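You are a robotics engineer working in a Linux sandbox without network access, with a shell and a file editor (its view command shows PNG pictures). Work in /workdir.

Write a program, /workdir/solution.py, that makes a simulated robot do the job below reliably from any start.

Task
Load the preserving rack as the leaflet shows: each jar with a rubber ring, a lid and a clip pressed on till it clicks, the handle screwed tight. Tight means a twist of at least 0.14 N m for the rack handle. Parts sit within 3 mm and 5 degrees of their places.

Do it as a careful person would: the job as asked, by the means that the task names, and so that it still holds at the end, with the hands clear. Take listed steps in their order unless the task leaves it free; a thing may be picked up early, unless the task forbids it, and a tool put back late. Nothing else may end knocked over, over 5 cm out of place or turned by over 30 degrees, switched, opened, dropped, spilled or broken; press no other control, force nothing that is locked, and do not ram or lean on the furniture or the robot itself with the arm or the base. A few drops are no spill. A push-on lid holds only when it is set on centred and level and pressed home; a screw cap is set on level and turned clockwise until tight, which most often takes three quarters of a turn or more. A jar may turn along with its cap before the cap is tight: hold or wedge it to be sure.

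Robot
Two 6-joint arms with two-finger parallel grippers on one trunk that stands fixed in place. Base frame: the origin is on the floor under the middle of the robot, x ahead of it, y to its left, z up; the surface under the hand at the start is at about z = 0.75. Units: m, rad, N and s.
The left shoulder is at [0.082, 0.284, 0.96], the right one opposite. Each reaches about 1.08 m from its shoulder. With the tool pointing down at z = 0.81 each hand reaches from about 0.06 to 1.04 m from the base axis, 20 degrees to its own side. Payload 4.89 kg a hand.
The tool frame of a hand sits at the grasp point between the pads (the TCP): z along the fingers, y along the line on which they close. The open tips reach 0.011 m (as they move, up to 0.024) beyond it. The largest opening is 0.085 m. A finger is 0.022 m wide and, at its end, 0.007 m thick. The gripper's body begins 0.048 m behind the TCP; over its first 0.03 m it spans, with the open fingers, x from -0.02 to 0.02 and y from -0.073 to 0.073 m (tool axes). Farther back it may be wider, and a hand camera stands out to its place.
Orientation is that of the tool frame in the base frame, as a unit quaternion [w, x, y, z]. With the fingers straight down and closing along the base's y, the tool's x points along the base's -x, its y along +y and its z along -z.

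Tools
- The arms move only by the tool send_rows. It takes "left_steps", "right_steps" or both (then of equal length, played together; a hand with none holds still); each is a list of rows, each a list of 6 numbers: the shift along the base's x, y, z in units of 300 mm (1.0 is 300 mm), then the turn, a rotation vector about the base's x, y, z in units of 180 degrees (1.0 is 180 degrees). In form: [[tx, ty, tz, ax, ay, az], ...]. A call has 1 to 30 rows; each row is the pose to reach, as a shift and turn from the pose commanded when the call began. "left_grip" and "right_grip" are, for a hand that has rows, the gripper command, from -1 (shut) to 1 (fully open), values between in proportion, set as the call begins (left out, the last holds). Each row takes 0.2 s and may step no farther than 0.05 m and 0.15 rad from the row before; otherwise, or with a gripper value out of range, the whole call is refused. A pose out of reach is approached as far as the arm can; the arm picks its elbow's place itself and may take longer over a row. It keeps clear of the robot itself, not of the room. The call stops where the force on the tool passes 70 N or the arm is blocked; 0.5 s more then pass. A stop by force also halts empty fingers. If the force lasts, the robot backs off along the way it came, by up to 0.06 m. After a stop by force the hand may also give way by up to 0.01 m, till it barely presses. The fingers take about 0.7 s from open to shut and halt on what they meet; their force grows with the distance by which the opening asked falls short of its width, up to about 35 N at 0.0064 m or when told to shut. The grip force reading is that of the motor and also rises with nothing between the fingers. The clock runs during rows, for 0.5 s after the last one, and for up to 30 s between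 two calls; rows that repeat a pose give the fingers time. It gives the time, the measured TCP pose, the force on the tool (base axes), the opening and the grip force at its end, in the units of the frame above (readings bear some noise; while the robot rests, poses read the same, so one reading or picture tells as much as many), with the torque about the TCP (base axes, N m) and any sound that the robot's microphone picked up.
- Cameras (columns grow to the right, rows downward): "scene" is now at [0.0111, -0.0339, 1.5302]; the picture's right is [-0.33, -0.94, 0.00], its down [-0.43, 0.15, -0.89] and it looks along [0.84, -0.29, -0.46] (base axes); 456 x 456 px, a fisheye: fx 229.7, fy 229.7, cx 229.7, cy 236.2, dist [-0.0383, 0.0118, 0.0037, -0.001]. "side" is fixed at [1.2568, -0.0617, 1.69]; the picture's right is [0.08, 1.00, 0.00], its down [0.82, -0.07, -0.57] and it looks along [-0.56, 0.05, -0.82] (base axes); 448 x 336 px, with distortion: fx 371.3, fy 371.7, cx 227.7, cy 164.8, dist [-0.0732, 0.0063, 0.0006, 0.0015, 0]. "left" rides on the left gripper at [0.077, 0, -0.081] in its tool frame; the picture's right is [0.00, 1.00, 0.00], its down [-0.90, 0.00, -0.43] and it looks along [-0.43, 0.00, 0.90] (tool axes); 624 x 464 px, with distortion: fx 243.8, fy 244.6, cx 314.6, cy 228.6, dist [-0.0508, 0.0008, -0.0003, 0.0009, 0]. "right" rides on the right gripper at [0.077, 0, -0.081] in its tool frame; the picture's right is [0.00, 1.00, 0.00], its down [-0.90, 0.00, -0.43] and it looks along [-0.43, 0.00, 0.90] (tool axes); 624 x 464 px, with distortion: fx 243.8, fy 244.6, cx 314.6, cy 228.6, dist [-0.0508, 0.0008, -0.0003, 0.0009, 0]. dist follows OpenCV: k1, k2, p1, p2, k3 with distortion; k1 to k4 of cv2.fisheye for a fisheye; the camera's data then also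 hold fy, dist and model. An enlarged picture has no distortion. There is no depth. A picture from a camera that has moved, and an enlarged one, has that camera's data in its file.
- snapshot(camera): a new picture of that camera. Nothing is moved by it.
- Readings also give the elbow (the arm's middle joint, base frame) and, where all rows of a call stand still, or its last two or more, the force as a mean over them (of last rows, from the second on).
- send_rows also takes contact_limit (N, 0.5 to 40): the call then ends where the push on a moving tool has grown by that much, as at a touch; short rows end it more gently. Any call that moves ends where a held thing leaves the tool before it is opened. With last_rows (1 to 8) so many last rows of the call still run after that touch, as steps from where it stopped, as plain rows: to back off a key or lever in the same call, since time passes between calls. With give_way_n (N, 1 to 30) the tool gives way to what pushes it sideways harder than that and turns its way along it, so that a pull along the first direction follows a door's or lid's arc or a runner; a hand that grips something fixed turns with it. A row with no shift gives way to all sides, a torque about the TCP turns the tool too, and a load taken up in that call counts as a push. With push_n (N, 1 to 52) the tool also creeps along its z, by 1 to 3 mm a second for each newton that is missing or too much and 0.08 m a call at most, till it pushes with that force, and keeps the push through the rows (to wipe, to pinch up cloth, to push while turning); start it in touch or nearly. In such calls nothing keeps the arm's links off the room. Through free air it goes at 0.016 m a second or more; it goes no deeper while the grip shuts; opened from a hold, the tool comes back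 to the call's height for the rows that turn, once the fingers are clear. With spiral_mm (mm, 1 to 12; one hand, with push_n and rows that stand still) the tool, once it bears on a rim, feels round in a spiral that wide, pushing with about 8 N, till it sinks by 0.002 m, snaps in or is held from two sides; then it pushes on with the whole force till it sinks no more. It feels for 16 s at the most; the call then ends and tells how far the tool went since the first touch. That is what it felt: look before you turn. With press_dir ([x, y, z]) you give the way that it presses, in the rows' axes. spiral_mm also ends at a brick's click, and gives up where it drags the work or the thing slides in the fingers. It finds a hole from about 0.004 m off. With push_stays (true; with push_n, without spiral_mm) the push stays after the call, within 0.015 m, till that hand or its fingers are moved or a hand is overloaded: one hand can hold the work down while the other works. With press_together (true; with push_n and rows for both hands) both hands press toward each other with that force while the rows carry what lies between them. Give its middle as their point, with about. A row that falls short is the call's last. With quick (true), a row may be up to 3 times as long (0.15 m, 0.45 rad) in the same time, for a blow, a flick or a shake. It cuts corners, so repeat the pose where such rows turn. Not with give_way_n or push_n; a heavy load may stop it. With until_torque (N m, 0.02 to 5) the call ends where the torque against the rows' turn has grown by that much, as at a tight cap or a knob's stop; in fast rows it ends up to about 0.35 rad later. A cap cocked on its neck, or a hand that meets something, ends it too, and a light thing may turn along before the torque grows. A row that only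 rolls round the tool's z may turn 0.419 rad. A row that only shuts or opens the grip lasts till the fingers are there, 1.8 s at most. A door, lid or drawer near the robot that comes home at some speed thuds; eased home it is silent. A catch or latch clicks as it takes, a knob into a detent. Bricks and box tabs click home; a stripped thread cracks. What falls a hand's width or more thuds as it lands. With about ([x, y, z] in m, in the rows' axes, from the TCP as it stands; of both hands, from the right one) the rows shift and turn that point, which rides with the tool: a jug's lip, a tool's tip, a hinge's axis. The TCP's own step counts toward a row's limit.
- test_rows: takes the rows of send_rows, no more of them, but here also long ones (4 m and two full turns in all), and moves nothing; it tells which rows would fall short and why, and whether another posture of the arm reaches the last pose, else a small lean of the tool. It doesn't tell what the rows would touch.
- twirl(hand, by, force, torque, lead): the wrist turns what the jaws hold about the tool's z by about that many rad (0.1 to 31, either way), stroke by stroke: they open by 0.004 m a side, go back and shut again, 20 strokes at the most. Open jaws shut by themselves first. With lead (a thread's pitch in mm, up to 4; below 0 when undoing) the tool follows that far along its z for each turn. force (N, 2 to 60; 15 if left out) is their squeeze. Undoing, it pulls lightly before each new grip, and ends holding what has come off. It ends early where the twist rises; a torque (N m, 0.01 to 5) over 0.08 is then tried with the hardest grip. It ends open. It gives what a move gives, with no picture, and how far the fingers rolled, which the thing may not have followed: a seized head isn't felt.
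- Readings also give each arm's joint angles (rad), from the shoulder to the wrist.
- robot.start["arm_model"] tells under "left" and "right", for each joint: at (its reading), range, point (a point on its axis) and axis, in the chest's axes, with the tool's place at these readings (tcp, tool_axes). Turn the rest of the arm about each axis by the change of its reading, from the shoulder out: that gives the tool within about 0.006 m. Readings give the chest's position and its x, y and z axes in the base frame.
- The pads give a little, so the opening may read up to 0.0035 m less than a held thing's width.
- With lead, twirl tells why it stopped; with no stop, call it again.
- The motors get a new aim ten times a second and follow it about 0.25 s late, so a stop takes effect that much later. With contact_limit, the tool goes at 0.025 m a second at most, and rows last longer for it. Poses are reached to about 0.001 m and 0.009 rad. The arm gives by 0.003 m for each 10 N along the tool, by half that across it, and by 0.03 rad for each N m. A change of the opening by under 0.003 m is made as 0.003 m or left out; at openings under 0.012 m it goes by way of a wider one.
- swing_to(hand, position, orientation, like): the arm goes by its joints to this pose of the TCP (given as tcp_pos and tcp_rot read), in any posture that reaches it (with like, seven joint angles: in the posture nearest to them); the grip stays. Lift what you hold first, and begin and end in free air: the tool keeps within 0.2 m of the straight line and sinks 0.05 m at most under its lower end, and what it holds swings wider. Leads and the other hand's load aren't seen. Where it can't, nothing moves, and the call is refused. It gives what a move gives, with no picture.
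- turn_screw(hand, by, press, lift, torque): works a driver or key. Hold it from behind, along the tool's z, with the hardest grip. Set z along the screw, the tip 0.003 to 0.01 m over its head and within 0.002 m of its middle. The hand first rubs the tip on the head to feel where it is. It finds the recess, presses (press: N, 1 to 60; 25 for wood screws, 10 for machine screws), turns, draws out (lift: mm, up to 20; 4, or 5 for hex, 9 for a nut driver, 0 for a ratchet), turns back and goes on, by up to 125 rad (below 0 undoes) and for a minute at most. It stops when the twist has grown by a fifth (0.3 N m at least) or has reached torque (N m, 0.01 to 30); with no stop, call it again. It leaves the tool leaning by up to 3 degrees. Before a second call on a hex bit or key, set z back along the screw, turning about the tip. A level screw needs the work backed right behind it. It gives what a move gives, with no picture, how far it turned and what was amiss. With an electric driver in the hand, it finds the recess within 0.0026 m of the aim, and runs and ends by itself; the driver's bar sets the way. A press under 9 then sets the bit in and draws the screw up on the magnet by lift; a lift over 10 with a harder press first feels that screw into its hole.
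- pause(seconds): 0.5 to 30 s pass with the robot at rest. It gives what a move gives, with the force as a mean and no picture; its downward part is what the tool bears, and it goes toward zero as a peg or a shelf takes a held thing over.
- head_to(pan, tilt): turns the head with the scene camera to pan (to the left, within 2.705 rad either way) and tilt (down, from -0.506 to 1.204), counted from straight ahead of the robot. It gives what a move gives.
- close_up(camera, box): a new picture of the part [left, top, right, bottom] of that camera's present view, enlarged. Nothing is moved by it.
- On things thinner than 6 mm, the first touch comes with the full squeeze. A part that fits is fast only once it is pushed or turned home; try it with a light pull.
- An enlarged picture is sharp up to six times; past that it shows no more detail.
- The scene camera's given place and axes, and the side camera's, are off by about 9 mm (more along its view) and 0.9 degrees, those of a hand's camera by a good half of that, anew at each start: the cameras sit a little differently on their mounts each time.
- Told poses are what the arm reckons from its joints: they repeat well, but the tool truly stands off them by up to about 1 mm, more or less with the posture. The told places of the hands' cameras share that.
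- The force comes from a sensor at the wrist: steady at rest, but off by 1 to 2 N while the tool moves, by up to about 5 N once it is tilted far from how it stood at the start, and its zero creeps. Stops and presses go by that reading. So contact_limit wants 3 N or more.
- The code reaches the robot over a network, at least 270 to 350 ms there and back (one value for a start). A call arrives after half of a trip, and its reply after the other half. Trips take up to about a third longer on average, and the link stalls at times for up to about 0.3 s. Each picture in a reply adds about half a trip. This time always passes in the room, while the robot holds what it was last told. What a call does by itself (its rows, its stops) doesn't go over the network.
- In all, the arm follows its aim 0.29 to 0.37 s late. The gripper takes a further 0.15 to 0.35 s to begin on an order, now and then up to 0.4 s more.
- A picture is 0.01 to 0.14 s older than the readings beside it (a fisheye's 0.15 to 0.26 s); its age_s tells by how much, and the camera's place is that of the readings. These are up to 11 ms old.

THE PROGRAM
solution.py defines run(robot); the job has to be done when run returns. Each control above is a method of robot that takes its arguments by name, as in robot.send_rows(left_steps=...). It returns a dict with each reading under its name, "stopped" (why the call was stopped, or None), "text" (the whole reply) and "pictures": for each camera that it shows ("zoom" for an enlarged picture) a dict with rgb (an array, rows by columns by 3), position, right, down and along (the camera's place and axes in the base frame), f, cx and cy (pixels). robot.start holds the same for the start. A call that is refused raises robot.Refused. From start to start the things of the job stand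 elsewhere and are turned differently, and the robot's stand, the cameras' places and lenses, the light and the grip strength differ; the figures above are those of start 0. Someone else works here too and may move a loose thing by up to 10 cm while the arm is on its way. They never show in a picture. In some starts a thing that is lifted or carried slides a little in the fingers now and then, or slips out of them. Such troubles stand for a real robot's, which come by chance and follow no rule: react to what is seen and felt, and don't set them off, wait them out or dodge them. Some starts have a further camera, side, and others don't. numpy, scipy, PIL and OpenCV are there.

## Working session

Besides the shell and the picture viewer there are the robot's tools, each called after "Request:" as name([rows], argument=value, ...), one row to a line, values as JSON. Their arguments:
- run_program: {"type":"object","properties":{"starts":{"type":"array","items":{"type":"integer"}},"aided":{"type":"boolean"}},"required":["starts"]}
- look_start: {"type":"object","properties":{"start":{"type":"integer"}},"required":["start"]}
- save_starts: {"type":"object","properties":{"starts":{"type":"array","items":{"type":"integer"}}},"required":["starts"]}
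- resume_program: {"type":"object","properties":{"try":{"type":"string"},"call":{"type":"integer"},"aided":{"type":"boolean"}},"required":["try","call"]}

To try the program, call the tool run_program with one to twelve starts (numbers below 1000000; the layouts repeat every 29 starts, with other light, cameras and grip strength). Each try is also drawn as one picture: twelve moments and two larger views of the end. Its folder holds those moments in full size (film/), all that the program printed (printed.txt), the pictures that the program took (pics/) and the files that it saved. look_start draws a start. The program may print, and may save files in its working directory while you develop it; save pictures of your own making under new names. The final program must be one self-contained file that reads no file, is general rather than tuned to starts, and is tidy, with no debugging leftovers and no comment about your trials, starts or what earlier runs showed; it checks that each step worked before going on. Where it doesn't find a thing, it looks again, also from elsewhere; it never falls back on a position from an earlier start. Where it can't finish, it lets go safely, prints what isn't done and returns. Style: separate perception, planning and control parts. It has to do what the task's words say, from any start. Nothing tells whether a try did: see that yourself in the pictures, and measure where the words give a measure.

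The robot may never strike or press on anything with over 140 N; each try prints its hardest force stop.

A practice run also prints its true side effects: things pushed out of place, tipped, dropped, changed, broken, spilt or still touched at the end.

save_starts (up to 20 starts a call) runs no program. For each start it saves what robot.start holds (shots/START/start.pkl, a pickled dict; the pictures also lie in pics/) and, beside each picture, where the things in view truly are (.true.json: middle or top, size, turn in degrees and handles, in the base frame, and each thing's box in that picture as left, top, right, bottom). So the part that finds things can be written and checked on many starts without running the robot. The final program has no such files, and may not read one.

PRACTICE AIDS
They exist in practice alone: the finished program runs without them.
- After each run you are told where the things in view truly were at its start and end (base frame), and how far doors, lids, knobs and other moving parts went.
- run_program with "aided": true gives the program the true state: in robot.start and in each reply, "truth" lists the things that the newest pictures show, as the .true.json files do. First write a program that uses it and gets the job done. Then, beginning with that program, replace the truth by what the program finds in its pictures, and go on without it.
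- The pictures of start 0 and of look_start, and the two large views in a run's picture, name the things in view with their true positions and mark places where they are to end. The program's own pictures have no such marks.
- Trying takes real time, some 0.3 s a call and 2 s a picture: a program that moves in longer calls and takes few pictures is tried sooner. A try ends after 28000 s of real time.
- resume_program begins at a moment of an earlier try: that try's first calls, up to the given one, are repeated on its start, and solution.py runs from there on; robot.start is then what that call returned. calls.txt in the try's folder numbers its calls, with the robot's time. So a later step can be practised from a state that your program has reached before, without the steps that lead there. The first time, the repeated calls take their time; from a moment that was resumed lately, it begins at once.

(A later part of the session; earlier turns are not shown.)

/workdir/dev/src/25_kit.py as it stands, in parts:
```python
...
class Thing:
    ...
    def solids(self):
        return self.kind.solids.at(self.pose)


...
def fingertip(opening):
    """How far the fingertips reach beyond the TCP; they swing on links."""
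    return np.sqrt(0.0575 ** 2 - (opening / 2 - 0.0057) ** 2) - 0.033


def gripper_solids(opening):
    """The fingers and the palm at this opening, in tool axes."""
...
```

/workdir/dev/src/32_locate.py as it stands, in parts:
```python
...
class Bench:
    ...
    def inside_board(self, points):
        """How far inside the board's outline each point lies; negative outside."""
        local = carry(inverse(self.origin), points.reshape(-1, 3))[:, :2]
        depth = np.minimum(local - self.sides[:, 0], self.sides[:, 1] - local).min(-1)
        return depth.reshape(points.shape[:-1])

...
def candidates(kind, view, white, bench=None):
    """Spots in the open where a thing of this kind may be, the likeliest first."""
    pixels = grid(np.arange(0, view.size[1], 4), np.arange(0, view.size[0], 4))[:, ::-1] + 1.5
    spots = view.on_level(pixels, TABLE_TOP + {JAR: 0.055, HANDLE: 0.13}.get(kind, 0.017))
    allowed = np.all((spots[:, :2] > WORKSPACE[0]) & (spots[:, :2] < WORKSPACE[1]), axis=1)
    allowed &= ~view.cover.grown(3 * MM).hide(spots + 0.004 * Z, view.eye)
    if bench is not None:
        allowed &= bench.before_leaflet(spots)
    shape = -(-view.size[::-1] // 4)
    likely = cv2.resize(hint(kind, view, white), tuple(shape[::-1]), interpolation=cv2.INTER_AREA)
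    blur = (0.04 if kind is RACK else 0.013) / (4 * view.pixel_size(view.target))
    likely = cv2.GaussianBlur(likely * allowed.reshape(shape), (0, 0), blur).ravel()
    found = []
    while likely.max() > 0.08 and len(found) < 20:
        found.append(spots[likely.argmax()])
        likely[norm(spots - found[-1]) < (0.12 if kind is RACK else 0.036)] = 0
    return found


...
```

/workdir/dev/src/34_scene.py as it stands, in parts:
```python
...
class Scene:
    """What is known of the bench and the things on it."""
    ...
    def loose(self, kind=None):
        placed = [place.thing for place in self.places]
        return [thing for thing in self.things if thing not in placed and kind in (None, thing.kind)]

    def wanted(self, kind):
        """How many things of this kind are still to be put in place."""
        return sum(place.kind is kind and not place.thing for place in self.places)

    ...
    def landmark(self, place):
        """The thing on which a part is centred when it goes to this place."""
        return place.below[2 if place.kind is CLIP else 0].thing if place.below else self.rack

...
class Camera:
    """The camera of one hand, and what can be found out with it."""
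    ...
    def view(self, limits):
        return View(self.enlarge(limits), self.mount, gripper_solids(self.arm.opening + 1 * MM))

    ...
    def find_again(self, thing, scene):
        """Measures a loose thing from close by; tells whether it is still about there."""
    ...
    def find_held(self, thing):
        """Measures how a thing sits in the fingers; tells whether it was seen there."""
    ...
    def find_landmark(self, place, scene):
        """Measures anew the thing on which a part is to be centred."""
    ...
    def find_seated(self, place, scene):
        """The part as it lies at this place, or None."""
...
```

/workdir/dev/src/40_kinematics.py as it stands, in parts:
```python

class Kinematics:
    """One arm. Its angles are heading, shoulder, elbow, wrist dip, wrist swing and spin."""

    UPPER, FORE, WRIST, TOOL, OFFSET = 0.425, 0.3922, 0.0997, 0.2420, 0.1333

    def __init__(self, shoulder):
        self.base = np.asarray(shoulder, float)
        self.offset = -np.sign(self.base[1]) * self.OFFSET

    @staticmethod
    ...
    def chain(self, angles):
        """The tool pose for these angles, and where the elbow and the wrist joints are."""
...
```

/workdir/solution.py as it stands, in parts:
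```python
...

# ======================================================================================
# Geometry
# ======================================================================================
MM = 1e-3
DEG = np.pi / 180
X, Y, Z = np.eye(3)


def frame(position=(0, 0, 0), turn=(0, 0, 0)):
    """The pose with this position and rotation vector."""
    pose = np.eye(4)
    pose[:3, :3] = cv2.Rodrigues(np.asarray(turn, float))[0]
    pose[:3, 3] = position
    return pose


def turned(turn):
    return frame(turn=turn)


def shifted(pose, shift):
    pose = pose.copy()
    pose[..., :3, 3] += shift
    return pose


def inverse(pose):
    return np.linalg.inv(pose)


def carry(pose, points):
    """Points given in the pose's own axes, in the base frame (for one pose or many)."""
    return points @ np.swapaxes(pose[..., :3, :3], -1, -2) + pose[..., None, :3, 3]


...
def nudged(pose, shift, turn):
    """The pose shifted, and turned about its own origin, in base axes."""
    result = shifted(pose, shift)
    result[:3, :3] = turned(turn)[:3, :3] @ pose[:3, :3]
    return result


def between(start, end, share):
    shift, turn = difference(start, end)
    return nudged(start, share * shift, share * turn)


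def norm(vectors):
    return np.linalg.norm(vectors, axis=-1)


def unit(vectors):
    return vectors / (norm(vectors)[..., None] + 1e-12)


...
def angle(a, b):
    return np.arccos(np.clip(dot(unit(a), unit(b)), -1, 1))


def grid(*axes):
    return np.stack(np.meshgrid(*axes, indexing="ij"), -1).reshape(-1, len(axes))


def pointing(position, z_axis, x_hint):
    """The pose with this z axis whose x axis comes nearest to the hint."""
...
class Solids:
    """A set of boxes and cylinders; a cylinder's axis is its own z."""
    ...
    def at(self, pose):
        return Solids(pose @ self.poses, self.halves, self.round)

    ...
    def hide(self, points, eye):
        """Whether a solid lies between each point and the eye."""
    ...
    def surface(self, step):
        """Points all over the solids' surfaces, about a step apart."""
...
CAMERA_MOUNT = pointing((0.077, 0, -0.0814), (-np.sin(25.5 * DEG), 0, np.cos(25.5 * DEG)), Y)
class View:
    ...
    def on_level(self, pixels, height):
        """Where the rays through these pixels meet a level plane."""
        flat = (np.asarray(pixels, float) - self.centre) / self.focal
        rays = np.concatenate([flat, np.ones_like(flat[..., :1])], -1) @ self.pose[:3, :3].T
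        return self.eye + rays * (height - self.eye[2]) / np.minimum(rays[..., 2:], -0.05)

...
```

```bash
cd /workdir/dev/src; python3 - <<'E'
def sub(f,a,b):
    s=open(f).read(); assert s.count(a)==1,(f,a,s.count(a)); open(f,'w').write(s.replace(a,b))
sub('32_locate.py','''    spots = view.on_level(pixels, TABLE_TOP + {JAR: 0.055, HANDLE: 0.13}.get(kind, 0.017))
''','''    height = TABLE_TOP + {JAR: 0.055, HANDLE: 0.13}.get(kind, 0.017)
    spots = view.on_level(pixels, height)
''')
sub('32_locate.py','hide(spots + 0.004 * Z, view.eye)','hide(view.on_level(pixels, height - 0.017), view.eye)')
sub('40_kinematics.py','''class Kinematics:
''','''# ======================================================================================
# Planning
# ======================================================================================
LEAST_BEND = 0.2        # of the elbow
MOST_SPIN = 2.9         # of the last joint


class Kinematics:
''')
s=open('40_kinematics.py').read()
s+='''
    def within_reach(self, pose, lever=0.0):
        """The pose, leant toward the shoulder as far as it takes to reach it.

        It leans about the point that lies `lever` beyond the TCP."""
        if self.angles(pose)[2] >= LEAST_BEND:
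            return pose
        pivot = pose @ frame(lever * Z)
        leans = np.arange(0, 45, 0.2)[:, None] * DEG * unit(np.cross(pivot[:3, 3] - self.base, Z))
        poses = np.tile(pivot, (len(leans), 1, 1))
        poses[:, :3, :3] = Rotation.from_rotvec(leans).as_matrix() @ pivot[:3, :3]
        poses = poses @ frame(-lever * Z)
        reached = self.angles(poses)[:, 2] >= LEAST_BEND
        if not reached.any():
            raise Setback("the place is out of reach")
        return poses[reached.argmax()]
'''
s=s.replace('''class Kinematics:
''','''class Setback(Exception):
    """A step did not go as planned; it may be tried again."""


class Kinematics:
''')
open('40_kinematics.py','w').write(s)
E
cat > 42_grips.py <<'E'


@dataclass(eq=False)
class Grip:
    """A way to hold a thing."""
    pose: np.ndarray                # of the tool, in the thing's axes
    width: float                    # between the pads
    opening: float                  # of the fingers as they come and go
    firm: bool                      # fit to put the thing in its place with
    cost: float


def grips(spot, closing, toward, depth, width, pitches, play=6, firm=False, cost=0.0):
    """Grips on one spot of a thing, in its axes and in mm, with the camera on either side.

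    The fingers point `toward` the spot, tipped by each pitch about the closing line,
    and the leading corner of the pads goes `depth` past it. They open by `play` a side."""
    result = []
    for pitch, side in itertools.product(np.multiply(pitches, DEG), (1, -1)):
        z = turned(closing * pitch)[:3, :3] @ toward
        bite = (depth - 11 * abs(np.sin(pitch))) / np.cos(pitch) * MM
        tcp = np.multiply(spot, MM) + z * (bite - fingertip(width * MM))
        result.append(Grip(pointing(tcp, z, side * np.cross(closing, z)), width * MM,
                           (width + 2 * play) * MM, firm, cost))
    return result


def clip_grips():
    """From above by the loop; for a lying clip also by the legs, or across loop and bridge."""
    result = grips((0, 0, 13.8), X, -Z, 5.4, 22, (0, 8, 14, 20, 26), firm=True)
    for pitch, height in ((-45, 11.5), (-30, 18.2), (-15, 20), (0, 20), (20, 23)):
        result += grips((0, 0, height), X, Y, 5.5, 22, [pitch], play=5)
    for pitch, height in ((-45, -7), (-30, -5), (0, -3), (25, -2)):
        result += grips((0, 0, height), X, Y, 5.5, 60.2, [pitch], play=5.5, cost=0.3)
    return result + grips((0, 0, 13), Z, Y, 5.5, 14.8, (0, 20, -20, 35, -35), play=4, cost=0.3)


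GRIPS = {
    JAR: (grips((0, 0, 18), X, -Z, 14, 54, (0, 8, 16, 24), play=7, firm=True)
          + grips((0, 0, 5), X, -Z, 16, 54, (45, 60), play=8)
          + grips((0, 0, 0), X, Y, 12, 54, (0, 20, -20), play=8)),
    RING: grips((23.2, 0, 0), X, -Z, 1.5, 6.8, [0], play=4.1, firm=True),
    LID: grips((0, 0, 0), X, -Z, 4, 54, (0, 7, 14, 21), firm=True),
    CLIP: clip_grips(),
    HANDLE: grips((0, 0, 0), X, -Z, 10, 28, [0], play=7, firm=True)}

# How far a thing, or the fingers round it, must travel straight; and how high it waits above.
ENTRY = {JAR: 30 * MM, RING: 3 * MM, LID: 10 * MM, CLIP: 20 * MM, HANDLE: 8 * MM}
HOVER = {JAR: 35 * MM, RING: 30 * MM, LID: 35 * MM, CLIP: 42 * MM, HANDLE: 22 * MM}
# How far above its seat a part is when it first bears: the fingers round a ring meet the neck,
# and the handle stops where its thread begins.
BEARING = {RING: 9 * MM, HANDLE: 5.5 * MM}
# The leans, in degrees, with which a part may be brought to a seat that is hard to reach.
LEANS = {RING: (2, 4, 6, 8, 10), HANDLE: (1, 2, 3)}
STANDOFF = 0.08


def spins(kind):
    """The turns about its own axis that leave a thing the same."""
    return np.array([turned(Z * turn * DEG) for turn in range(0, 360, 15 if kind.round else 180)])


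@functools.cache
def hand_points(width, opening):
    """Points on the hand, in tool axes, with the fingers both at this width and this opening."""
    points = [WRIST_AND_CAMERA.surface(16 * MM)]
    for fingers in (gripper_solids(width), gripper_solids(opening)):
        fine, coarse = fingers.surface(3.5 * MM), fingers.surface(10 * MM)
        points += [fine[fine[:, 2] > fine[:, 2].max() - 13 * MM], coarse]
    return np.concatenate(points)
E
cat > 44_planner.py <<'E'


@dataclass(eq=False)
class Goal:
    """Where a thing may be put: in a place of the rack, or aside to be taken anew."""
    poses: np.ndarray
    costs: np.ndarray
    place: Place = None


@dataclass(eq=False)
class Move:
    """Taking a thing with one arm and putting it somewhere."""
    arm: "Arm"
    thing: Thing
    grip: Grip
    tool: np.ndarray                # the pose in which it is taken
    goal: Goal
    cost: float


class Planner:
    """Chooses arms, grips and routes that are within reach and clear of everything."""

    STAND_ASIDE, LAY_ASIDE = 4, 11  # what it costs to put a thing aside first

    def __init__(self, scene, arms):
        self.scene, self.arms = scene, arms
        self.whim = 0.0             # grows with setbacks, so that other ways get their turn
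        self.random = np.random.default_rng(0)

    def surroundings(self, without):
        bench = self.scene.bench
        return self.scene.solids(without) + bench.backdrop + bench.stands

    def goal_at(self, place):
        kind = place.kind
        seat = shifted(self.scene.seat(place), BEARING.get(kind, 0) * Z)
        foot = frame(kind.points[:, 2].min() * Z)
        poses, costs = [seat], [0]
        for lean, arm in itertools.product(LEANS.get(kind, ()), self.arms):
            axis = unit(np.cross(seat[:3, 3] - arm.kinematics.base, Z))
            poses.append(nudged(seat @ foot, 0 * Z, axis * lean * DEG) @ inverse(foot))
            costs.append(0.5 * lean)
        turns = spins(kind)
        return Goal((np.array(poses)[:, None] @ turns).reshape(-1, 4, 4), np.repeat(costs, len(turns)), place)

    def goal_aside(self, thing, lying):
        """Upright or lying, on open level ground that both arms reach with ease."""
        bench = self.scene.bench
        spots = grid(np.arange(0.5, 0.8, 0.02), np.arange(-0.24, 0.25, 0.02), [0])
        inside = bench.inside_board(spots)
        spots[:, 2] = np.where(inside > 0, bench.board_top, bench.table_top)
        room = np.min([self.surroundings([thing]).distance(spots + height * Z, 0.12) / share
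                       for height, share in ((0.01, 1), (0.07, 1.3))], axis=0)
        merit = np.minimum(room, np.abs(inside) * 1.6) - 0.15 * norm(spots[:, :2] - (0.6, 0))
        merit += self.whim * 0.005 * self.random.random(len(spots))
        postures = [turned(X * turn * DEG) for turn in ((90, -90) if lying else (0,))]
        poses = (spins(JAR)[:, None] @ postures).reshape(-1, 4, 4)
        rise = -carry(poses[0], thing.kind.points)[:, 2].min()
        cost = self.LAY_ASIDE if lying else self.STAND_ASIDE
        return Goal(shifted(poses, spots[merit.argmax()] + rise * Z), np.full(len(poses), cost))

    def goals(self, thing, place):
        yield self.goal_at(place)
        if thing.kind is not HANDLE:
            yield self.goal_aside(thing, lying=False)
        if thing.kind in (JAR, CLIP) and thing.tilt > 45 * DEG:
            yield self.goal_aside(thing, lying=True)

    def best_tool(self, arm, grip, tools, costs, entries, obstacles, ground, bound=np.inf):
        """The cheapest of these tool poses that is feasible and costs less than the bound.

        `entries` are the shifts from which the hand comes in straight. Returns cost and pose."""
        angles = arm.kinematics.angles(np.stack([tools, shifted(tools, entries)]))
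        bend, spin = angles[..., 2].min(0), angles[0, :, 5]
        tilt = angle(tools[:, :3, 2], -Z)
        sight = angle(tools[:, :3, :3] @ CAMERA_MOUNT[:3, 2], -Z)
        turn = np.arccos(np.clip((np.sum(tools[:, :3, :3] * arm.pose[:3, :3], (1, 2)) - 1) / 2, -1, 1))
        costs = (costs + (tilt / (30 * DEG)) ** 2 + (np.maximum(sight - 30 * DEG, 0) / (20 * DEG)) ** 2
                 + 2 * np.maximum(0.55 - bend, 0) + np.maximum(np.abs(spin) - 2.2, 0)
                 + 0.1 * np.abs(spin - arm.angles[5]) + 0.3 * np.minimum(turn / (12 * DEG), 1)
                 + self.whim * self.random.random(len(tools)))
        feasible = (bend >= LEAST_BEND) & (np.abs(spin) < MOST_SPIN) & (tilt < 65 * DEG)
        points, best = hand_points(grip.width, grip.opening), None
        for index in np.flatnonzero(feasible)[np.argsort(costs[feasible])]:
            if costs[index] >= bound:
                break
            hand = carry(tools[index], points)
            if ground.distance(hand, 5 * MM).min() < 0.7 * MM:
                continue
            room = obstacles.distance(hand, 10 * MM).min()
            cost = costs[index] + 5 * (1 - room / (10 * MM)) ** 2
            if room > 0.7 * MM and cost < bound:
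                bound, best = cost, (cost, tools[index])
        return best

    def taking(self, arm, thing, grip, bound):
        """The best pose in which to take a thing with this grip; shallower where need be."""
        kind, bench = thing.kind, self.scene.bench
        pose = thing.pose
        if kind.round:
            pose = pointing(thing.position, pose[:3, 2], np.cross(Z, pose[:3, 2])
                            if thing.tilt > 5 * DEG else bench.origin[:3, 0])
        tools = pose @ spins(kind) @ grip.pose
        costs = np.full(len(tools), grip.cost)
        ground, obstacles = bench.ground, self.surroundings([thing])
        if kind is RING:
            ground, obstacles = Solids(), self.scene.solids([thing]) + bench.backdrop
            costs += 2 * np.abs(np.sin(2 * angle(tools[:, :3, 1], bench.origin[:3, 0])))
        else:
            backs = np.array([0, 1.5, 3, 4.5])
            tools = np.concatenate([tools @ frame(-back * MM * Z) for back in backs])
            costs = (costs + 0.15 * backs[:, None] ** 2).ravel()
        entries = -ENTRY[kind] * tools[:, :3, 2]
        return self.best_tool(arm, grip, tools, costs, entries, obstacles, ground, bound)

    def putting(self, arm, thing, grip, goal, bound=np.inf):
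        """The best pose in which to let go of a thing that is held with this grip."""
        if goal.place and not grip.firm:
            return None
        below = [under.thing for under in goal.place.below] if goal.place else []
        ground = Solids() if thing.kind is RING else self.scene.bench.ground
        return self.best_tool(arm, grip, goal.poses @ grip.pose, goal.costs, ENTRY[thing.kind] * Z,
                              self.surroundings([thing, *below]), ground, bound)

    def next_move(self, things, place):
        """The best first move toward bringing one of these things to the place."""
        best, bound = None, np.inf
        for thing in things:
            for goal, arm, grip in itertools.product(self.goals(thing, place), self.arms, GRIPS[thing.kind]):
                extra = norm(thing.position - arm.pose[:3, 3]) - thing.score
                if goal.costs.min() + extra >= bound or goal.place and not grip.firm:
                    continue
                take = self.taking(arm, thing, grip, bound - extra - goal.costs.min())
                put = take and self.putting(arm, thing, grip, goal, bound - extra - take[0])
                if put:
                    bound = extra + take[0] + put[0]
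                    best = Move(arm, thing, grip, take[1], goal, bound)
        if best is None:
            raise Setback(f"no {place.kind.name} is in sight and within reach")
        return best

    @staticmethod
    def line(arm, pose, direction, distances):
        """Poses along a straight line; where it leaves the arm's reach, the hand leans."""
        held = arm.held_points()
        lever = held[:, 2].max() if len(held) else 0.0
        return [arm.kinematics.within_reach(shifted(pose, direction * distance), lever)
                for distance in distances]

    def route(self, arm, target):
        """Up, across by the joints as low as is safe, and down to the target."""
        held = arm.held_points()
        points = np.r_[gripper_solids(arm.opening).surface(12 * MM), WRIST_AND_CAMERA.surface(20 * MM), held[::3]]
        ends = arm.pose, target
        obstacles = Solids()
        if self.scene.bench:
            far = norm(target[:2, 3] - arm.pose[:2, 3]) > 0.08
            obstacles = self.surroundings([arm.thing]) + self.scene.bench.ground.at(frame(0.08 * far * Z))
        for level in min(end[2, 3] for end in ends) + np.arange(0, 0.3, 0.015):
            up, down = (self.line(arm, end, Z, np.linspace(0, max(level - end[2, 3], 0), 12)) for end in ends)
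            across = arm.kinematics.chain(np.linspace(*arm.kinematics.angles(np.array([up[-1], down[-1]])), 60))[0]
            if all(obstacles.distance(carry(pose, points), 0.02).min() > 0.014 for pose in across[::3]):
                return [*up, *across, *down[::-1]]
        raise Setback("there is no clear way")
E
cat > 50_arm.py <<'E'


# ======================================================================================
# Control
# ======================================================================================
WIDEST = 0.085
GIVE = 0.3 * MM         # how far the arm gives for each newton along the tool


class Arm:
    """One arm with its gripper, as of its last reply, and what it holds."""

    def __init__(self, robot, side):
        self.robot, self.side, self.reply = robot, side, robot.start
        shoulder = np.add(robot.start["arm_model"][side]["point"][0], robot.start["chest position"])
        self.kinematics = Kinematics(shoulder)
        self.camera = Camera(robot, self)
        self.thing, self.grip = None, None

    @property
    def pose(self):
        quaternion = np.roll(self.reply[f"{self.side}_tcp_rot"], -1)
        return frame(self.reply[f"{self.side}_tcp_pos"], Rotation.from_quat(quaternion).as_rotvec())

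    @property
    def angles(self):
        return self.kinematics.angles(self.pose)

    @property
    def opening(self):
        return float(self.reply[f"{self.side}_gripper_width"])

    @property
    def force(self):
        return np.array(self.reply[f"{self.side}_wrist_force"], float)

    def held_points(self):
        """Points on the thing in the hand, in tool axes."""
        if self.thing is None:
            return np.zeros((0, 3))
        return carry(inverse(self.grip.pose), self.thing.kind.points)

    def holds(self, width):
        return abs(self.opening - width) < min(0.4 * width, 6 * MM)

    def is_near(self, pose, distance, turn):
        shift, rotation = difference(self.pose, pose)
        return norm(shift) < distance and norm(rotation) < turn

    def send(self, poses, opening=None, **options):
        """One call with a row for each pose; returns why it was stopped, if it was."""
        here = self.pose
        rows = [np.r_[shift / 0.3, turn / np.pi].tolist()
                for shift, turn in (difference(here, pose) for pose in poses)]
        if opening is not None:
            options[f"{self.side}_grip"] = float(np.clip(2 * opening / WIDEST - 1, -1, 1))
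        self.reply = self.robot.send_rows(**{f"{self.side}_steps": rows}, **options)
        if self.thing:
            self.thing.pose = self.pose @ inverse(self.grip.pose)
        return self.reply["stopped"]

    def follow(self, path, pace=1.0, opening=None):
        """Goes along a path through free air and comes to rest at its end."""
        path = [self.pose, *path]
        steps = [max(norm(shift) / 0.04, norm(turn) / 0.115) / pace
                 for shift, turn in map(difference, path, path[1:])]
        marks = np.r_[0, np.cumsum(steps)]
        shares = np.interp(np.linspace(0, marks[-1], int(marks[-1]) + 2)[1:], marks, np.arange(len(path)))
        poses = [between(path[int(share)], path[int(np.ceil(share))], share % 1) for share in shares]
        while poses:
            count = len(list(itertools.takewhile(lambda pose: self.is_near(pose, np.inf, 2.0), poses[:28])))
            rows, poses = poses[:count], poses[count:]
            if self.send(rows + rows[-1:], opening) or not self.is_near(rows[-1], 8 * MM, 4 * DEG):
                raise Setback(f"the {self.side} arm was stopped on its way")

    def feel_along(self, poses, limit):
        """Goes through these poses till it touches something; tells whether it did."""
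        before = self.force
        stopped = self.send(poses, contact_limit=limit)
        push = norm(self.force - before)
        return bool(stopped) or push > limit, push

    def set_opening(self, opening):
        for _ in range(3):
            self.send([self.pose], opening)
            if opening == 0 or abs(self.opening - opening) < 3 * MM:
                return
        raise Setback(f"the {self.side} fingers don't open")

    def take_hold(self, thing, grip):
        """Shuts the fingers on a thing; tells whether it is between them."""
        self.set_opening(0)
        self.send([self.pose] * 2)
        if self.holds(grip.width):
            self.thing = thing
            self.grip = replace(grip, pose=inverse(thing.pose) @ self.pose)
        return self.thing is not None

    def let_go(self, opening):
        self.thing, self.grip = None, None
        self.set_opening(opening)

    def press_till_click(self):
        """Presses down harder and harder; tells whether a click was heard."""
        for force in (14, 22, 30, 40, 50):
            self.send([self.pose] * 7, push_n=force, press_dir=[0, 0, -1])
            if "snap" in self.reply["text"] or "click" in self.reply["text"]:
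                return True
        return False

    def screw_till_tight(self, torque):
        """Turns what is between the fingers; returns how far it went till tight, or None."""
        self.thing, self.grip, rolled = None, None, 0.0
        for _ in range(4):
            self.reply = self.robot.twirl(hand=self.side, by=12.0, force=30, torque=torque, lead=1.25)
            rolled += float(self.reply.get("fingers rolled", 12.0))
            if "torque asked for" in self.reply["text"]:
                return rolled
        return None
E
cat > 60_job.py <<'E'


# ======================================================================================
# The task
# ======================================================================================
PARKING = {"left": pointing((0.42, 0.5, 0.98), -Z, -X), "right": pointing((0.42, -0.6, 0.98), -Z, -X)}
# For each look over the bench: the arm, where its camera is, which way it faces, and its zone of y.
LOOKOUTS = (("right", (0.72, -0.02, 1.23), -Y, (-0.29, 0.08)),
            ("right", (0.72, -0.34, 1.23), -Y, (-1.0, -0.25)),
            ("left", (0.72, 0.11, 1.23), Y, (0.04, 1.0)))
SIDESTEPS = (0, 0, 0), (-0.09, 0.02, 0), (0.05, -0.02, -0.03)
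TIGHT = 0.2             # N m, with a margin over what is asked
MOST_SETBACKS = 7       # for one part
MOST_MOVES = 14


class Job:
    def __init__(self, robot):
        self.arms = {side: Arm(robot, side) for side in PARKING}
        self.scene = Scene()
        self.planner = Planner(self.scene, list(self.arms.values()))
        self.surveys, self.in_doubt = 0, True

    def do(self):
        for arm in self.arms.values():
            self.calibrate(arm)
        for place in self.scene.places:
            if all(under.thing for under in place.below):
                self.fill(place)

    def fill(self, place):
        """Brings a part to its place, by way of a spot aside if need be, and tries again."""
        setbacks = 0
        for _ in range(MOST_MOVES):
            try:
                if self.in_doubt:
                    self.survey()
                move = self.aim(place)
                self.take(move)
                self.put(move.arm, move.goal)
            except Setback as setback:
                print(f"{place.name}: {setback}")
                setbacks += 1
                self.planner.whim = 0.5 * (setbacks - 1)
                self.recover()
            if place.thing or setbacks == MOST_SETBACKS:
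                break
        self.planner.whim = 0.0

    # ---- getting about

    def bring(self, arm, pose, opening=None):
        """Takes one hand to a pose, with the other one out of the way."""
        for other in self.arms.values():
            if other is not arm and not other.is_near(PARKING[other.side], 0.02, np.pi):
                other.follow(self.planner.route(other, PARKING[other.side]))
        if arm.is_near(pose, 0.012, 12 * DEG):
            arm.follow([pose], 0.5, opening)
        else:
            arm.follow(self.planner.route(arm, pose), 0.8 if arm.thing else 1.0, opening)

    def feel_way(self, arm, tool, away, length, beyond, limit):
        """Comes in along a line till it touches or is a little beyond the pose, and eases off.

        Returns how far short of the pose it is, and whether it touched."""
        distances = np.r_[np.arange(length, 9 * MM, -6 * MM)[1:], np.linspace(7 * MM, -beyond, 7)]
        touched, push = arm.feel_along(self.planner.line(arm, tool, away, distances), limit)
        short = (arm.pose[:3, 3] - tool[:3, 3]) @ away
        return short, touched, push

    def back_away(self, arm, away, length):
        arm.follow(self.planner.line(arm, arm.pose, away, np.linspace(0, length, 9)[1:]), 0.35)

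    # ---- looking

    def calibrate(self, arm):
        for turn in (0, 40, -40, 80):
            arm.follow(self.planner.route(arm, nudged(PARKING[arm.side], 0 * Z, Z * turn * DEG)),
                       opening=WIDEST)
            if arm.camera.calibrate():
                return

    def survey(self):
        """Finds all loose things afresh, each time from a little elsewhere."""
        sidestep = np.array(SIDESTEPS[self.surveys % len(SIDESTEPS)])
        self.surveys += 1
        stale = self.scene.loose()
        for side, eye, facing, zone in LOOKOUTS:
            arm, tool = self.arms[side], pointing(eye + sidestep, -Z, -facing)
            self.bring(arm, arm.kinematics.within_reach(tool @ frame(-CAMERA_MOUNT[:3, 3])), WIDEST)
            self.scene.things = [thing for thing in self.scene.things if thing not in stale]
            arm.camera.survey(self.scene, zone)
        if self.scene.rack is None:
            raise Setback("the rack is not in sight")
        self.in_doubt = False

    def aim(self, place):
        """Chooses a thing, goes to look at it closely and settles how to take it."""
        things = sorted(self.scene.loose(place.kind), key=lambda thing: -thing.score)
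        move = self.planner.next_move(things[:self.scene.wanted(place.kind)], place)
        for _ in range(3):
            self.bring(move.arm, self.standoff(move), max(move.grip.opening, 0.07))
            if not move.arm.camera.find_again(move.thing, self.scene):
                raise Setback(f"the {place.kind.name} is no longer where it was")
            move = self.planner.next_move([move.thing], place)
            if move.arm.is_near(self.standoff(move), 0.02, 25 * DEG):
                break
        return move

    def standoff(self, move):
        return self.planner.line(move.arm, move.tool, -move.tool[:3, 2], [STANDOFF])[0]

    # ---- handling

    def take(self, move):
        arm, thing, away = move.arm, move.thing, -move.tool[:3, 2]
        self.bring(arm, self.standoff(move), move.grip.opening)
        arm.set_opening(move.grip.opening)
        by_touch = thing.kind is RING
        short, touched, push = self.feel_way(arm, move.tool, away, STANDOFF, 3 * MM * by_touch, 4)
        if short > 4 * MM:
            self.back_away(arm, away, STANDOFF - short)
            raise Setback(f"the fingers met something on the way to the {thing.kind.name}")
        if touched and not by_touch:
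            arm.send([shifted(arm.pose, away * (push * GIVE + 0.7 * MM))])
        if not arm.take_hold(thing, move.grip):
            arm.let_go(max(move.grip.opening, arm.opening + 8 * MM))
            self.back_away(arm, away, STANDOFF)
            raise Setback(f"the fingers did not get hold of the {thing.kind.name}")
        self.back_away(arm, Z, 0.035)

    def line_up(self, arm, goal):
        """Carries the held thing over its goal, measures both, and returns the pose to go to."""
        for looks in range(4):
            found = self.planner.putting(arm, arm.thing, arm.grip, goal)
            if found is None:
                raise Setback(f"the {arm.thing.kind.name} can't be put there as it is held")
            hover = self.planner.line(arm, found[1], Z, [HOVER[arm.thing.kind]])[0]
            settled = looks == 3 or looks and arm.is_near(hover, 5 * MM, 5 * DEG)
            self.bring(arm, hover)
            if not arm.holds(arm.grip.width):
                raise Setback(f"the {arm.thing.kind.name} slipped out of the fingers")
            if settled:
                return found[1]
            if arm.camera.find_held(arm.thing):
                arm.grip = replace(arm.grip, pose=inverse(arm.thing.pose) @ arm.pose)
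            if goal.place and arm.camera.find_landmark(goal.place, self.scene):
                goal = self.planner.goal_at(goal.place)

    def lower(self, arm, goal):
        """Sets the held thing down on its goal, lightly."""
        kind = arm.thing.kind
        clipping = kind is CLIP and goal.place is not None
        for _ in range(3):
            tool = self.line_up(arm, goal)
            short, touched, push = self.feel_way(arm, tool, Z, HOVER[kind], 3 * MM, 4)
            if short < (14 * MM if clipping else 3 * MM):
                arm.send([shifted(arm.pose, Z * max(push - 1, 0) * GIVE)])
                return
            self.back_away(arm, Z, HOVER[kind] - short)
        raise Setback(f"the {kind.name} does not go down")

    def put(self, arm, goal):
        thing, opening, place = arm.thing, arm.grip.opening, goal.place
        self.lower(arm, goal)
        if place and place.kind is CLIP and not arm.press_till_click():
            self.back_away(arm, Z, HOVER[CLIP])
            raise Setback("the clip did not click")
        if place and place.kind is HANDLE:
            self.tighten(arm)
        arm.let_go(opening)
        self.back_away(arm, -arm.pose[:3, 2], STANDOFF)
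        if place:
            self.check(arm, thing, place)

    def tighten(self, arm):
        if arm.screw_till_tight(TIGHT) is None:
            self.back_away(arm, -arm.pose[:3, 2], STANDOFF)
            raise Setback("the handle does not get tight")

    def check(self, arm, thing, place):
        """Looks at a part that was put in its place, and counts it in only if it sits well."""
        arm.set_opening(WIDEST)
        found = arm.camera.find_seated(place, self.scene)
        if found is None:
            raise Setback("it is not to be seen in its place")
        thing.pose, thing.score = found.pose, found.score
        if norm(found.position - self.scene.seat(place)[:3, 3]) < 2.8 * MM and found.tilt < 4.5 * DEG:
            place.thing = thing
        else:
            print(f"{place.name}: it does not sit well")

    # ---- when things go wrong

    def recover(self):
        """Puts aside what is still in a hand, and has the bench looked over again."""
        self.in_doubt = True
        for arm in self.arms.values():
            if arm.thing and arm.holds(arm.grip.width):
                try:
                    self.put(arm, self.planner.goal_aside(arm.thing, arm.thing.tilt > 45 * DEG))
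                except Setback as setback:
                    print(f"putting aside: {setback}")
            if arm.thing:
                arm.let_go(arm.grip.opening)

    def finish(self):
        self.recover()
        for arm in self.arms.values():
            arm.follow(self.planner.route(arm, PARKING[arm.side]))
        missing = [place.name for place in self.scene.places if not place.thing]
        print("Not done: " + ", ".join(missing) if missing else "The rack is loaded.")


def run(robot):
    job = Job(robot)
    job.do()
    job.finish()
E
cd ..; cat > debug.py <<'E'


# ---------------------------------------------------------------- development logging
import pickle, time, traceback, builtins
np.set_printoptions(suppress=True, precision=1, linewidth=200)
D = dict(pic=0, truth=[], looks=[], t=0, job=None)
def log(*a):
    with open('log.txt', 'a') as f: builtins.print(f"{D['t']:6.1f}", *a, file=f)
def print(*a): log('!!', *a)
def pz(T):
    return f"({T[0,3]*1e3:.1f},{T[1,3]*1e3:.1f},{T[2,3]*1e3:.1f}) t{angle(T[:3,2],Z)/DEG:.0f}"
def tz(T):
    return f"({T[0,3]*1e3:.1f},{T[1,3]*1e3:.1f},{T[2,3]*1e3:.1f}) t{angle(T[:3,2],-Z)/DEG:.0f} y{np.arctan2(T[1,0],T[0,0])/DEG:.0f}"
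NAMES = dict(jar='plum jar', ring='rubber ring', lid='glass lid', clip='spring clip')
def err(kind, T):
    c = [t for t in D['truth'] if t['name'] == NAMES.get(kind.name)]
    if not c: return ''
    t = min(c, key=lambda t: norm(t['centre'] - T[:3, 3]))
    return f"err{(T[:3,3]-t['centre'])*1e3} tt{t['tilt']}"
class Spy:
    def __init__(s, r): s.r = r; s.start = r.start; s.Refused = r.Refused; s.n = 0
    def __getattr__(s, name):
        def call(**k):
            r = getattr(s.r, name)(**k); s.n += 1; D['t'] = r.get('time', D['t']); D['n'] = s.n
            if r.get('pictures'):
                D['pic'] += 1; T = r.get('truth') or []; D['truth'] = T['things'] if isinstance(T, dict) else T
            odd = [x[:110] for x in r['text'].split('\n') if x.startswith(('heard', 'stopped', 'fingers'))]
            h = 'left' if 'left_steps' in k or k.get('hand') == 'left' else 'right'
            if name != 'close_up' and (odd or 'push_n' in k):
                log('    #', s.n, name, k.get('push_n', ''), np.array(r[h+'_tcp_pos'])*1e3, 'F', r[h+'_wrist_force'], 'w', r[h+'_gripper_width'], *odd)
            return r
        return call
def wrap(cls, name, after, before=None):
    f = getattr(cls, name)
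    def g(self, *a, **k):
        b = before(self, *a) if before else None
        t0 = time.process_time(); r = f(self, *a, **k); D['cpu'] = time.process_time() - t0
        after(self, r, b, *a); return r
    setattr(cls, name, g)
_enlarge = Camera.enlarge
def enlarge(self, limits):
    p = _enlarge(self, limits); q = dict(p); q['jpg'] = cv2.imencode('.jpg', q.pop('rgb'), [cv2.IMWRITE_JPEG_QUALITY, 96, cv2.IMWRITE_JPEG_SAMPLING_FACTOR, cv2.IMWRITE_JPEG_SAMPLING_FACTOR_444])[1]
    sc = D['job'].scene; st = lambda t: t and (t.kind.name, t.pose.copy(), t.score)
    q.update(i=D['pic'], hand=self.arm.side, mount=self.mount, white=self.white, opening=self.arm.opening, tcp=self.arm.pose, limits=list(limits), truth=D['truth'], tag=D.get('tag'),
             things=[st(t) for t in sc.things], rack=st(sc.rack), sides=sc.bench and sc.bench.sides.copy(), stands=sc.bench and (sc.bench.stands.poses, sc.bench.stands.halves, sc.bench.stands.round),
             placed=[sc.things.index(p.thing) if p.thing else None for p in sc.places], subject=D.get('subject'))
    with open('pics.pkl', 'ab') as f: pickle.dump(q, f)
    return p
Camera.enlarge = enlarge
def tag(name):
    def b(self, x=None, *a):
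        sc = D['job'].scene; D['tag'] = name
        D['subject'] = sc.things.index(x) if isinstance(x, Thing) and x in sc.things else sc.places.index(x) if isinstance(x, Place) else a[0] if name == 'survey' else None
        return x.pose.copy() if isinstance(x, Thing) else sc.landmark(x).pose.copy() if isinstance(x, Place) else len(sc.things)
    return b
mv = lambda a, b: f"d{difference(a,b)[0]*1e3} r{norm(difference(a,b)[1])/DEG:.1f}"
wrap(Camera, 'calibrate', lambda s, r, b: log('calib', s.arm.side, r, mv(CAMERA_MOUNT, s.mount)), tag('calib'))
wrap(Camera, 'survey', lambda s, r, b, sc, z: log(f"survey p{D['pic']} cpu{D['cpu']:.0f}", sc.bench and sc.bench.sides.ravel()*1e3, *[f"\n          {t.kind.name} {pz(t.pose)} s{t.score:.2f}" for t in sc.things[b:]]), tag('survey'))
wrap(Camera, 'find_again', lambda s, r, b, t, sc: log(f"  again p{D['pic']}", r, t.kind.name, pz(t.pose), f's{t.score:.2f}', mv(b, t.pose), err(t.kind, t.pose)), tag('again'))
wrap(Camera, 'find_held', lambda s, r, b, t: log(f"  held p{D['pic']}", r, f's{t.score:.2f}', mv(b, t.pose), err(t.kind, t.pose)), tag('held'))
wrap(Camera, 'find_landmark', lambda s, r, b, p, sc: log(f"  mark p{D['pic']}", r, mv(b, sc.landmark(p).pose), err(sc.landmark(p).kind, sc.landmark(p).pose)), tag('mark'))
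wrap(Camera, 'find_seated', lambda s, r, b, p, sc: log(f"  seated p{D['pic']}", r and (f's{r.score:.2f} d{(r.position-sc.seat(p)[:3,3])*1e3} t{r.tilt/DEG:.1f} '+err(r.kind, r.pose))), tag('seated'))
wrap(Job, 'aim', lambda s, m, b, p: log(f"MOVE {p.name} #{D['n']}", m.arm.side, 'grip', GRIPS[p.kind].index(m.grip), tz(m.tool), 'to', 'place' if m.goal.place else 'aside'+pz(m.goal.poses[0]), f'c{m.cost:.1f}'))
wrap(Job, 'feel_way', lambda s, r, b, arm, tool, *a: log(f'  feel {tz(tool)} short {r[0]*1e3:.1f}', r[1], f'{r[2]:.1f}N', 'off', (arm.pose[:2,3]-tool[:2,3])*1e3))
wrap(Arm, 'take_hold', lambda s, r, b, t, g: log('  hold', r, f'{s.opening*1e3:.1f}'))
def run(robot):
    job = D['job'] = Job(Spy(robot))
    try:
        DEV(job)
    except Exception:
        log(traceback.format_exc()); builtins.print(traceback.format_exc()[-300:])
    builtins.print('missing', [p.name for p in job.scene.places if not p.thing], 'cpu', round(time.process_time()))
def DEV(job):
    job.do(); job.finish()
E
cat > build.py <<'E'
import sys,glob
s=''.join(open(f).read() for f in sorted(glob.glob('/workdir/dev/src/*.py')))
for f in sys.argv[1:]: s+=open('/workdir/dev/'+f).read()
compile(s,'solution.py','exec'); open('/workdir/solution.py','w').write(s); print(len(s.split('\n')),'lines')
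E
cat > x_survey.py <<'E'
def DEV(job):
    for arm in job.arms.values(): job.calibrate(arm)
    job.survey()
E
python3 build.py debug.py x_survey.py; cd ..; OMP_NUM_THREADS=1 python3 -c "import solution"
```

```text
1698 lines
```

Request:
run_program(starts=[2,4,11,23], aided=true)

```text
start 2: the program ran to its end; ended at 104 s after 83 calls; force stops 0; side effects: none; picture: runs/012_start2/film.png
truly, at the start (base frame, m): plum jar middle [0.674, -0.215, 0.804], turned -178.0 degrees; rubber ring middle [0.675, -0.3, 0.77], turned -90.0 degrees; glass lid middle [0.536, -0.154, 0.756], turned -9.0 degrees; plum jar middle [0.753, 0.085, 0.804], turned 18.0 degrees; rubber ring middle [0.755, -0.3, 0.77], turned -90.0 degrees; glass lid middle [0.755, -0.385, 0.768], turned -90.0 degrees; plum jar middle [0.835, 0.035, 0.804], turned -90.0 degrees; rubber ring middle [0.835, -0.3, 0.77], turned -90.0 degrees; glass lid middle [0.794, -0.465, 0.768], turned 102.0 degrees; plum jar middle [0.915, 0.035, 0.804], turned -90.0 degrees; rubber ring middle [0.915, -0.3, 0.77], turned -90.0 degrees; glass lid middle [0.95, -0.414, 0.768], turned 173.0 degrees; spring clip middle [0.616, -0.019, 0.765], turned 74.0 degrees; spring clip middle [0.883, 0.215, 0.767], turned 160.0 degrees; spring clip middle [0.797, 0.209, 0.767], turned 106.0 degrees; spring clip middle [0.921, 0.117, 0.769], turned -33.0 degrees
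truly, at the end (base frame, m): plum jar middle [0.674, -0.215, 0.804], turned -178.0 degrees; rubber ring middle [0.675, -0.3, 0.77], turned -90.0 degrees; glass lid middle [0.536, -0.154, 0.756], turned -9.0 degrees; plum jar middle [0.753, 0.085, 0.804], turned 18.0 degrees; rubber ring middle [0.755, -0.3, 0.77], turned -90.0 degrees; glass lid middle [0.755, -0.385, 0.768], turned -90.0 degrees; plum jar middle [0.835, 0.035, 0.804], turned -90.0 degrees; rubber ring middle [0.835, -0.3, 0.77], turned -90.0 degrees; glass lid middle [0.794, -0.465, 0.768], turned 102.0 degrees; plum jar middle [0.915, 0.035, 0.804], turned -90.0 degrees; rubber ring middle [0.915, -0.3, 0.77], turned -90.0 degrees; glass lid middle [0.95, -0.414, 0.768], turned 173.0 degrees; spring clip middle [0.616, -0.019, 0.765], turned 74.0 degrees; spring clip middle [0.883, 0.215, 0.767], turned 160.0 degrees; spring clip middle [0.797, 0.209, 0.767], turned 106.0 degrees; spring clip middle [0.921, 0.117, 0.769], turned -33.0 degrees
missing ['jar 1', 'jar 2', 'jar 3', 'jar 4', 'ring 1', 'ring 2', 'ring 3', 'ring 4', 'lid 1', 'lid 2', 'lid 3', 'lid 4', 'clip 1', 'clip 2', 'clip 3', 'clip 4', 'handle'] cpu 44

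start 4: the program ran to its end; ended at 103 s after 86 calls; force stops 0; side effects: none; picture: runs/012_start4/film.png
truly, at the start (base frame, m): plum jar middle [0.616, 0.051, 0.777], turned -90.0 degrees; rubber ring middle [0.725, -0.25, 0.77], turned -90.0 degrees; glass lid middle [0.737, -0.168, 0.768], turned 75.0 degrees; plum jar middle [0.805, 0.085, 0.804], turned -90.0 degrees; rubber ring middle [0.805, -0.25, 0.77], turned -90.0 degrees; glass lid middle [0.805, -0.335, 0.768], turned -90.0 degrees; plum jar middle [0.892, 0.108, 0.804], turned 96.0 degrees; rubber ring middle [0.885, -0.25, 0.77], turned -90.0 degrees; glass lid middle [0.853, -0.426, 0.767], turned 25.0 degrees; plum jar middle [0.965, 0.085, 0.804], turned -90.0 degrees; rubber ring middle [0.965, -0.25, 0.77], turned -90.0 degrees; glass lid middle [1.005, -0.353, 0.768], turned 115.0 degrees; spring clip middle [0.686, 0.239, 0.769], turned 167.0 degrees; spring clip middle [0.865, 0.262, 0.766], turned 147.0 degrees; spring clip middle [0.885, 0.165, 0.782], turned 0.0 degrees; spring clip middle [0.946, 0.213, 0.769], turned 57.0 degrees
truly, at the end (base frame, m): plum jar middle [0.616, 0.051, 0.777], turned -90.0 degrees; rubber ring middle [0.725, -0.25, 0.77], turned -90.0 degrees; glass lid middle [0.737, -0.168, 0.768], turned 75.0 degrees; plum jar middle [0.805, 0.085, 0.804], turned -90.0 degrees; rubber ring middle [0.805, -0.25, 0.77], turned -90.0 degrees; glass lid middle [0.805, -0.335, 0.768], turned -90.0 degrees; plum jar middle [0.892, 0.108, 0.804], turned 96.0 degrees; rubber ring middle [0.885, -0.25, 0.77], turned -90.0 degrees; glass lid middle [0.853, -0.426, 0.767], turned 25.0 degrees; plum jar middle [0.965, 0.085, 0.804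], turned -90.0 degrees; rubber ring middle [0.965, -0.25, 0.77], turned -90.0 degrees; glass lid middle [1.005, -0.353, 0.768], turned 115.0 degrees; spring clip middle [0.686, 0.239, 0.769], turned 167.0 degrees; spring clip middle [0.865, 0.262, 0.766], turned 147.0 degrees; spring clip middle [0.885, 0.165, 0.782], turned 0.0 degrees; spring clip middle [0.946, 0.213, 0.769], turned 57.0 degrees
missing ['jar 1', 'jar 2', 'jar 3', 'jar 4', 'ring 1', 'ring 2', 'ring 3', 'ring 4', 'lid 1', 'lid 2', 'lid 3', 'lid 4', 'clip 1', 'clip 2', 'clip 3', 'clip 4', 'handle'] cpu 46

start 11: the program ran to its end; ended at 101 s after 96 calls; force stops 0; side effects: none; picture: runs/012_start11/film.png
truly, at the start (base frame, m): plum jar middle [0.627, -0.125, 0.792], turned -170.0 degrees; rubber ring middle [0.725, -0.25, 0.77], turned -90.0 degrees; glass lid middle [0.682, -0.332, 0.768], turned -128.0 degrees; plum jar middle [0.805, 0.085, 0.804], turned -90.0 degrees; rubber ring middle [0.805, -0.25, 0.77], turned -90.0 degrees; glass lid middle [0.927, -0.429, 0.766], turned -86.0 degrees; plum jar middle [0.885, 0.085, 0.804], turned -90.0 degrees; rubber ring middle [0.885, -0.25, 0.77], turned -90.0 degrees; glass lid middle [0.79, -0.429, 0.765], turned -49.0 degrees; plum jar middle [0.964, 0.132, 0.804], turned 75.0 degrees; rubber ring middle [0.965, -0.25, 0.77], turned -90.0 degrees; glass lid middle [0.944, -0.348, 0.768], turned -55.0 degrees; spring clip middle [0.671, -0.037, 0.765], turned -89.0 degrees; spring clip middle [0.862, 0.192, 0.769], turned 105.0 degrees; spring clip middle [1.015, 0.251, 0.768], turned 6.0 degrees; spring clip middle [0.797, 0.201, 0.769], turned -131.0 degrees
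truly, at the end (base frame, m): plum jar middle [0.627, -0.125, 0.792], turned -170.0 degrees; rubber ring middle [0.725, -0.25, 0.77], turned -90.0 degrees; glass lid middle [0.682, -0.332, 0.768], turned -128.0 degrees; plum jar middle [0.805, 0.085, 0.804], turned -90.0 degrees; rubber ring middle [0.805, -0.25, 0.77], turned -90.0 degrees; glass lid middle [0.927, -0.429, 0.766], turned -86.0 degrees; plum jar middle [0.885, 0.085, 0.804], turned -90.0 degrees; rubber ring middle [0.885, -0.25, 0.77], turned -90.0 degrees; glass lid middle [0.79, -0.429, 0.765], turned -49.0 degrees; plum jar middle [0.964, 0.132, 0.804], turned 75.0 degrees; rubber ring middle [0.965, -0.25, 0.77], turned -90.0 degrees; glass lid middle [0.944, -0.348, 0.768], turned -55.0 degrees; spring clip middle [0.671, -0.037, 0.765], turned -89.0 degrees; spring clip middle [0.862, 0.192, 0.769], turned 105.0 degrees; spring clip middle [1.015, 0.251, 0.768], turned 6.0 degrees; spring clip middle [0.797, 0.201, 0.769], turned -131.0 degrees
missing ['jar 1', 'jar 2', 'jar 3', 'jar 4', 'ring 1', 'ring 2', 'ring 3', 'ring 4', 'lid 1', 'lid 2', 'lid 3', 'lid 4', 'clip 1', 'clip 2', 'clip 3', 'clip 4', 'handle'] cpu 40

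start 23: the program ran to its end; ended at 110 s after 97 calls; force stops 0; side effects: none; picture: runs/012_start23/film.png
truly, at the start (base frame, m): plum jar middle [0.543, 0.216, 0.777], turned -91.0 degrees; rubber ring middle [0.675, -0.2, 0.77], turned -90.0 degrees; glass lid middle [0.605, 0.004, 0.763], turned -54.0 degrees; plum jar middle [0.755, 0.135, 0.804], turned -90.0 degrees; rubber ring middle [0.755, -0.2, 0.77], turned -90.0 degrees; glass lid middle [0.859, -0.377, 0.766], turned 26.0 degrees; plum jar middle [0.835, 0.135, 0.804], turned -90.0 degrees; rubber ring middle [0.835, -0.2, 0.77], turned -90.0 degrees; glass lid middle [0.917, -0.282, 0.768], turned 52.0 degrees; plum jar middle [0.915, 0.135, 0.804], turned -90.0 degrees; rubber ring middle [0.915, -0.2, 0.77], turned -90.0 degrees; glass lid middle [0.953, -0.371, 0.764], turned 157.0 degrees; spring clip middle [0.613, 0.091, 0.763], turned 89.0 degrees; spring clip middle [0.808, 0.279, 0.769], turned 167.0 degrees; spring clip middle [0.939, 0.262, 0.769], turned -54.0 degrees; spring clip middle [0.915, 0.215, 0.782], turned 0.0 degrees
truly, at the end (base frame, m): plum jar middle [0.543, 0.216, 0.777], turned -91.0 degrees; rubber ring middle [0.675, -0.2, 0.77], turned -90.0 degrees; glass lid middle [0.605, 0.004, 0.763], turned -54.0 degrees; plum jar middle [0.755, 0.135, 0.804], turned -90.0 degrees; rubber ring middle [0.755, -0.2, 0.77], turned -90.0 degrees; glass lid middle [0.859, -0.377, 0.766], turned 26.0 degrees; plum jar middle [0.835, 0.135, 0.804], turned -90.0 degrees; rubber ring middle [0.835, -0.2, 0.77], turned -90.0 degrees; glass lid middle [0.917, -0.282, 0.768], turned 52.0 degrees; plum jar middle [0.915, 0.135, 0.804], turned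 -90.0 degrees; rubber ring middle [0.915, -0.2, 0.77], turned -90.0 degrees; glass lid middle [0.953, -0.371, 0.764], turned 157.0 degrees; spring clip middle [0.613, 0.091, 0.763], turned 89.0 degrees; spring clip middle [0.808, 0.279, 0.769], turned 167.0 degrees; spring clip middle [0.939, 0.262, 0.769], turned -54.0 degrees; spring clip middle [0.915, 0.215, 0.782], turned 0.0 degrees
missing ['jar 1', 'jar 2', 'jar 3', 'jar 4', 'ring 1', 'ring 2', 'ring 3', 'ring 4', 'lid 1', 'lid 2', 'lid 3', 'lid 4', 'clip 1', 'clip 2', 'clip 3', 'clip 4', 'handle'] cpu 42
```

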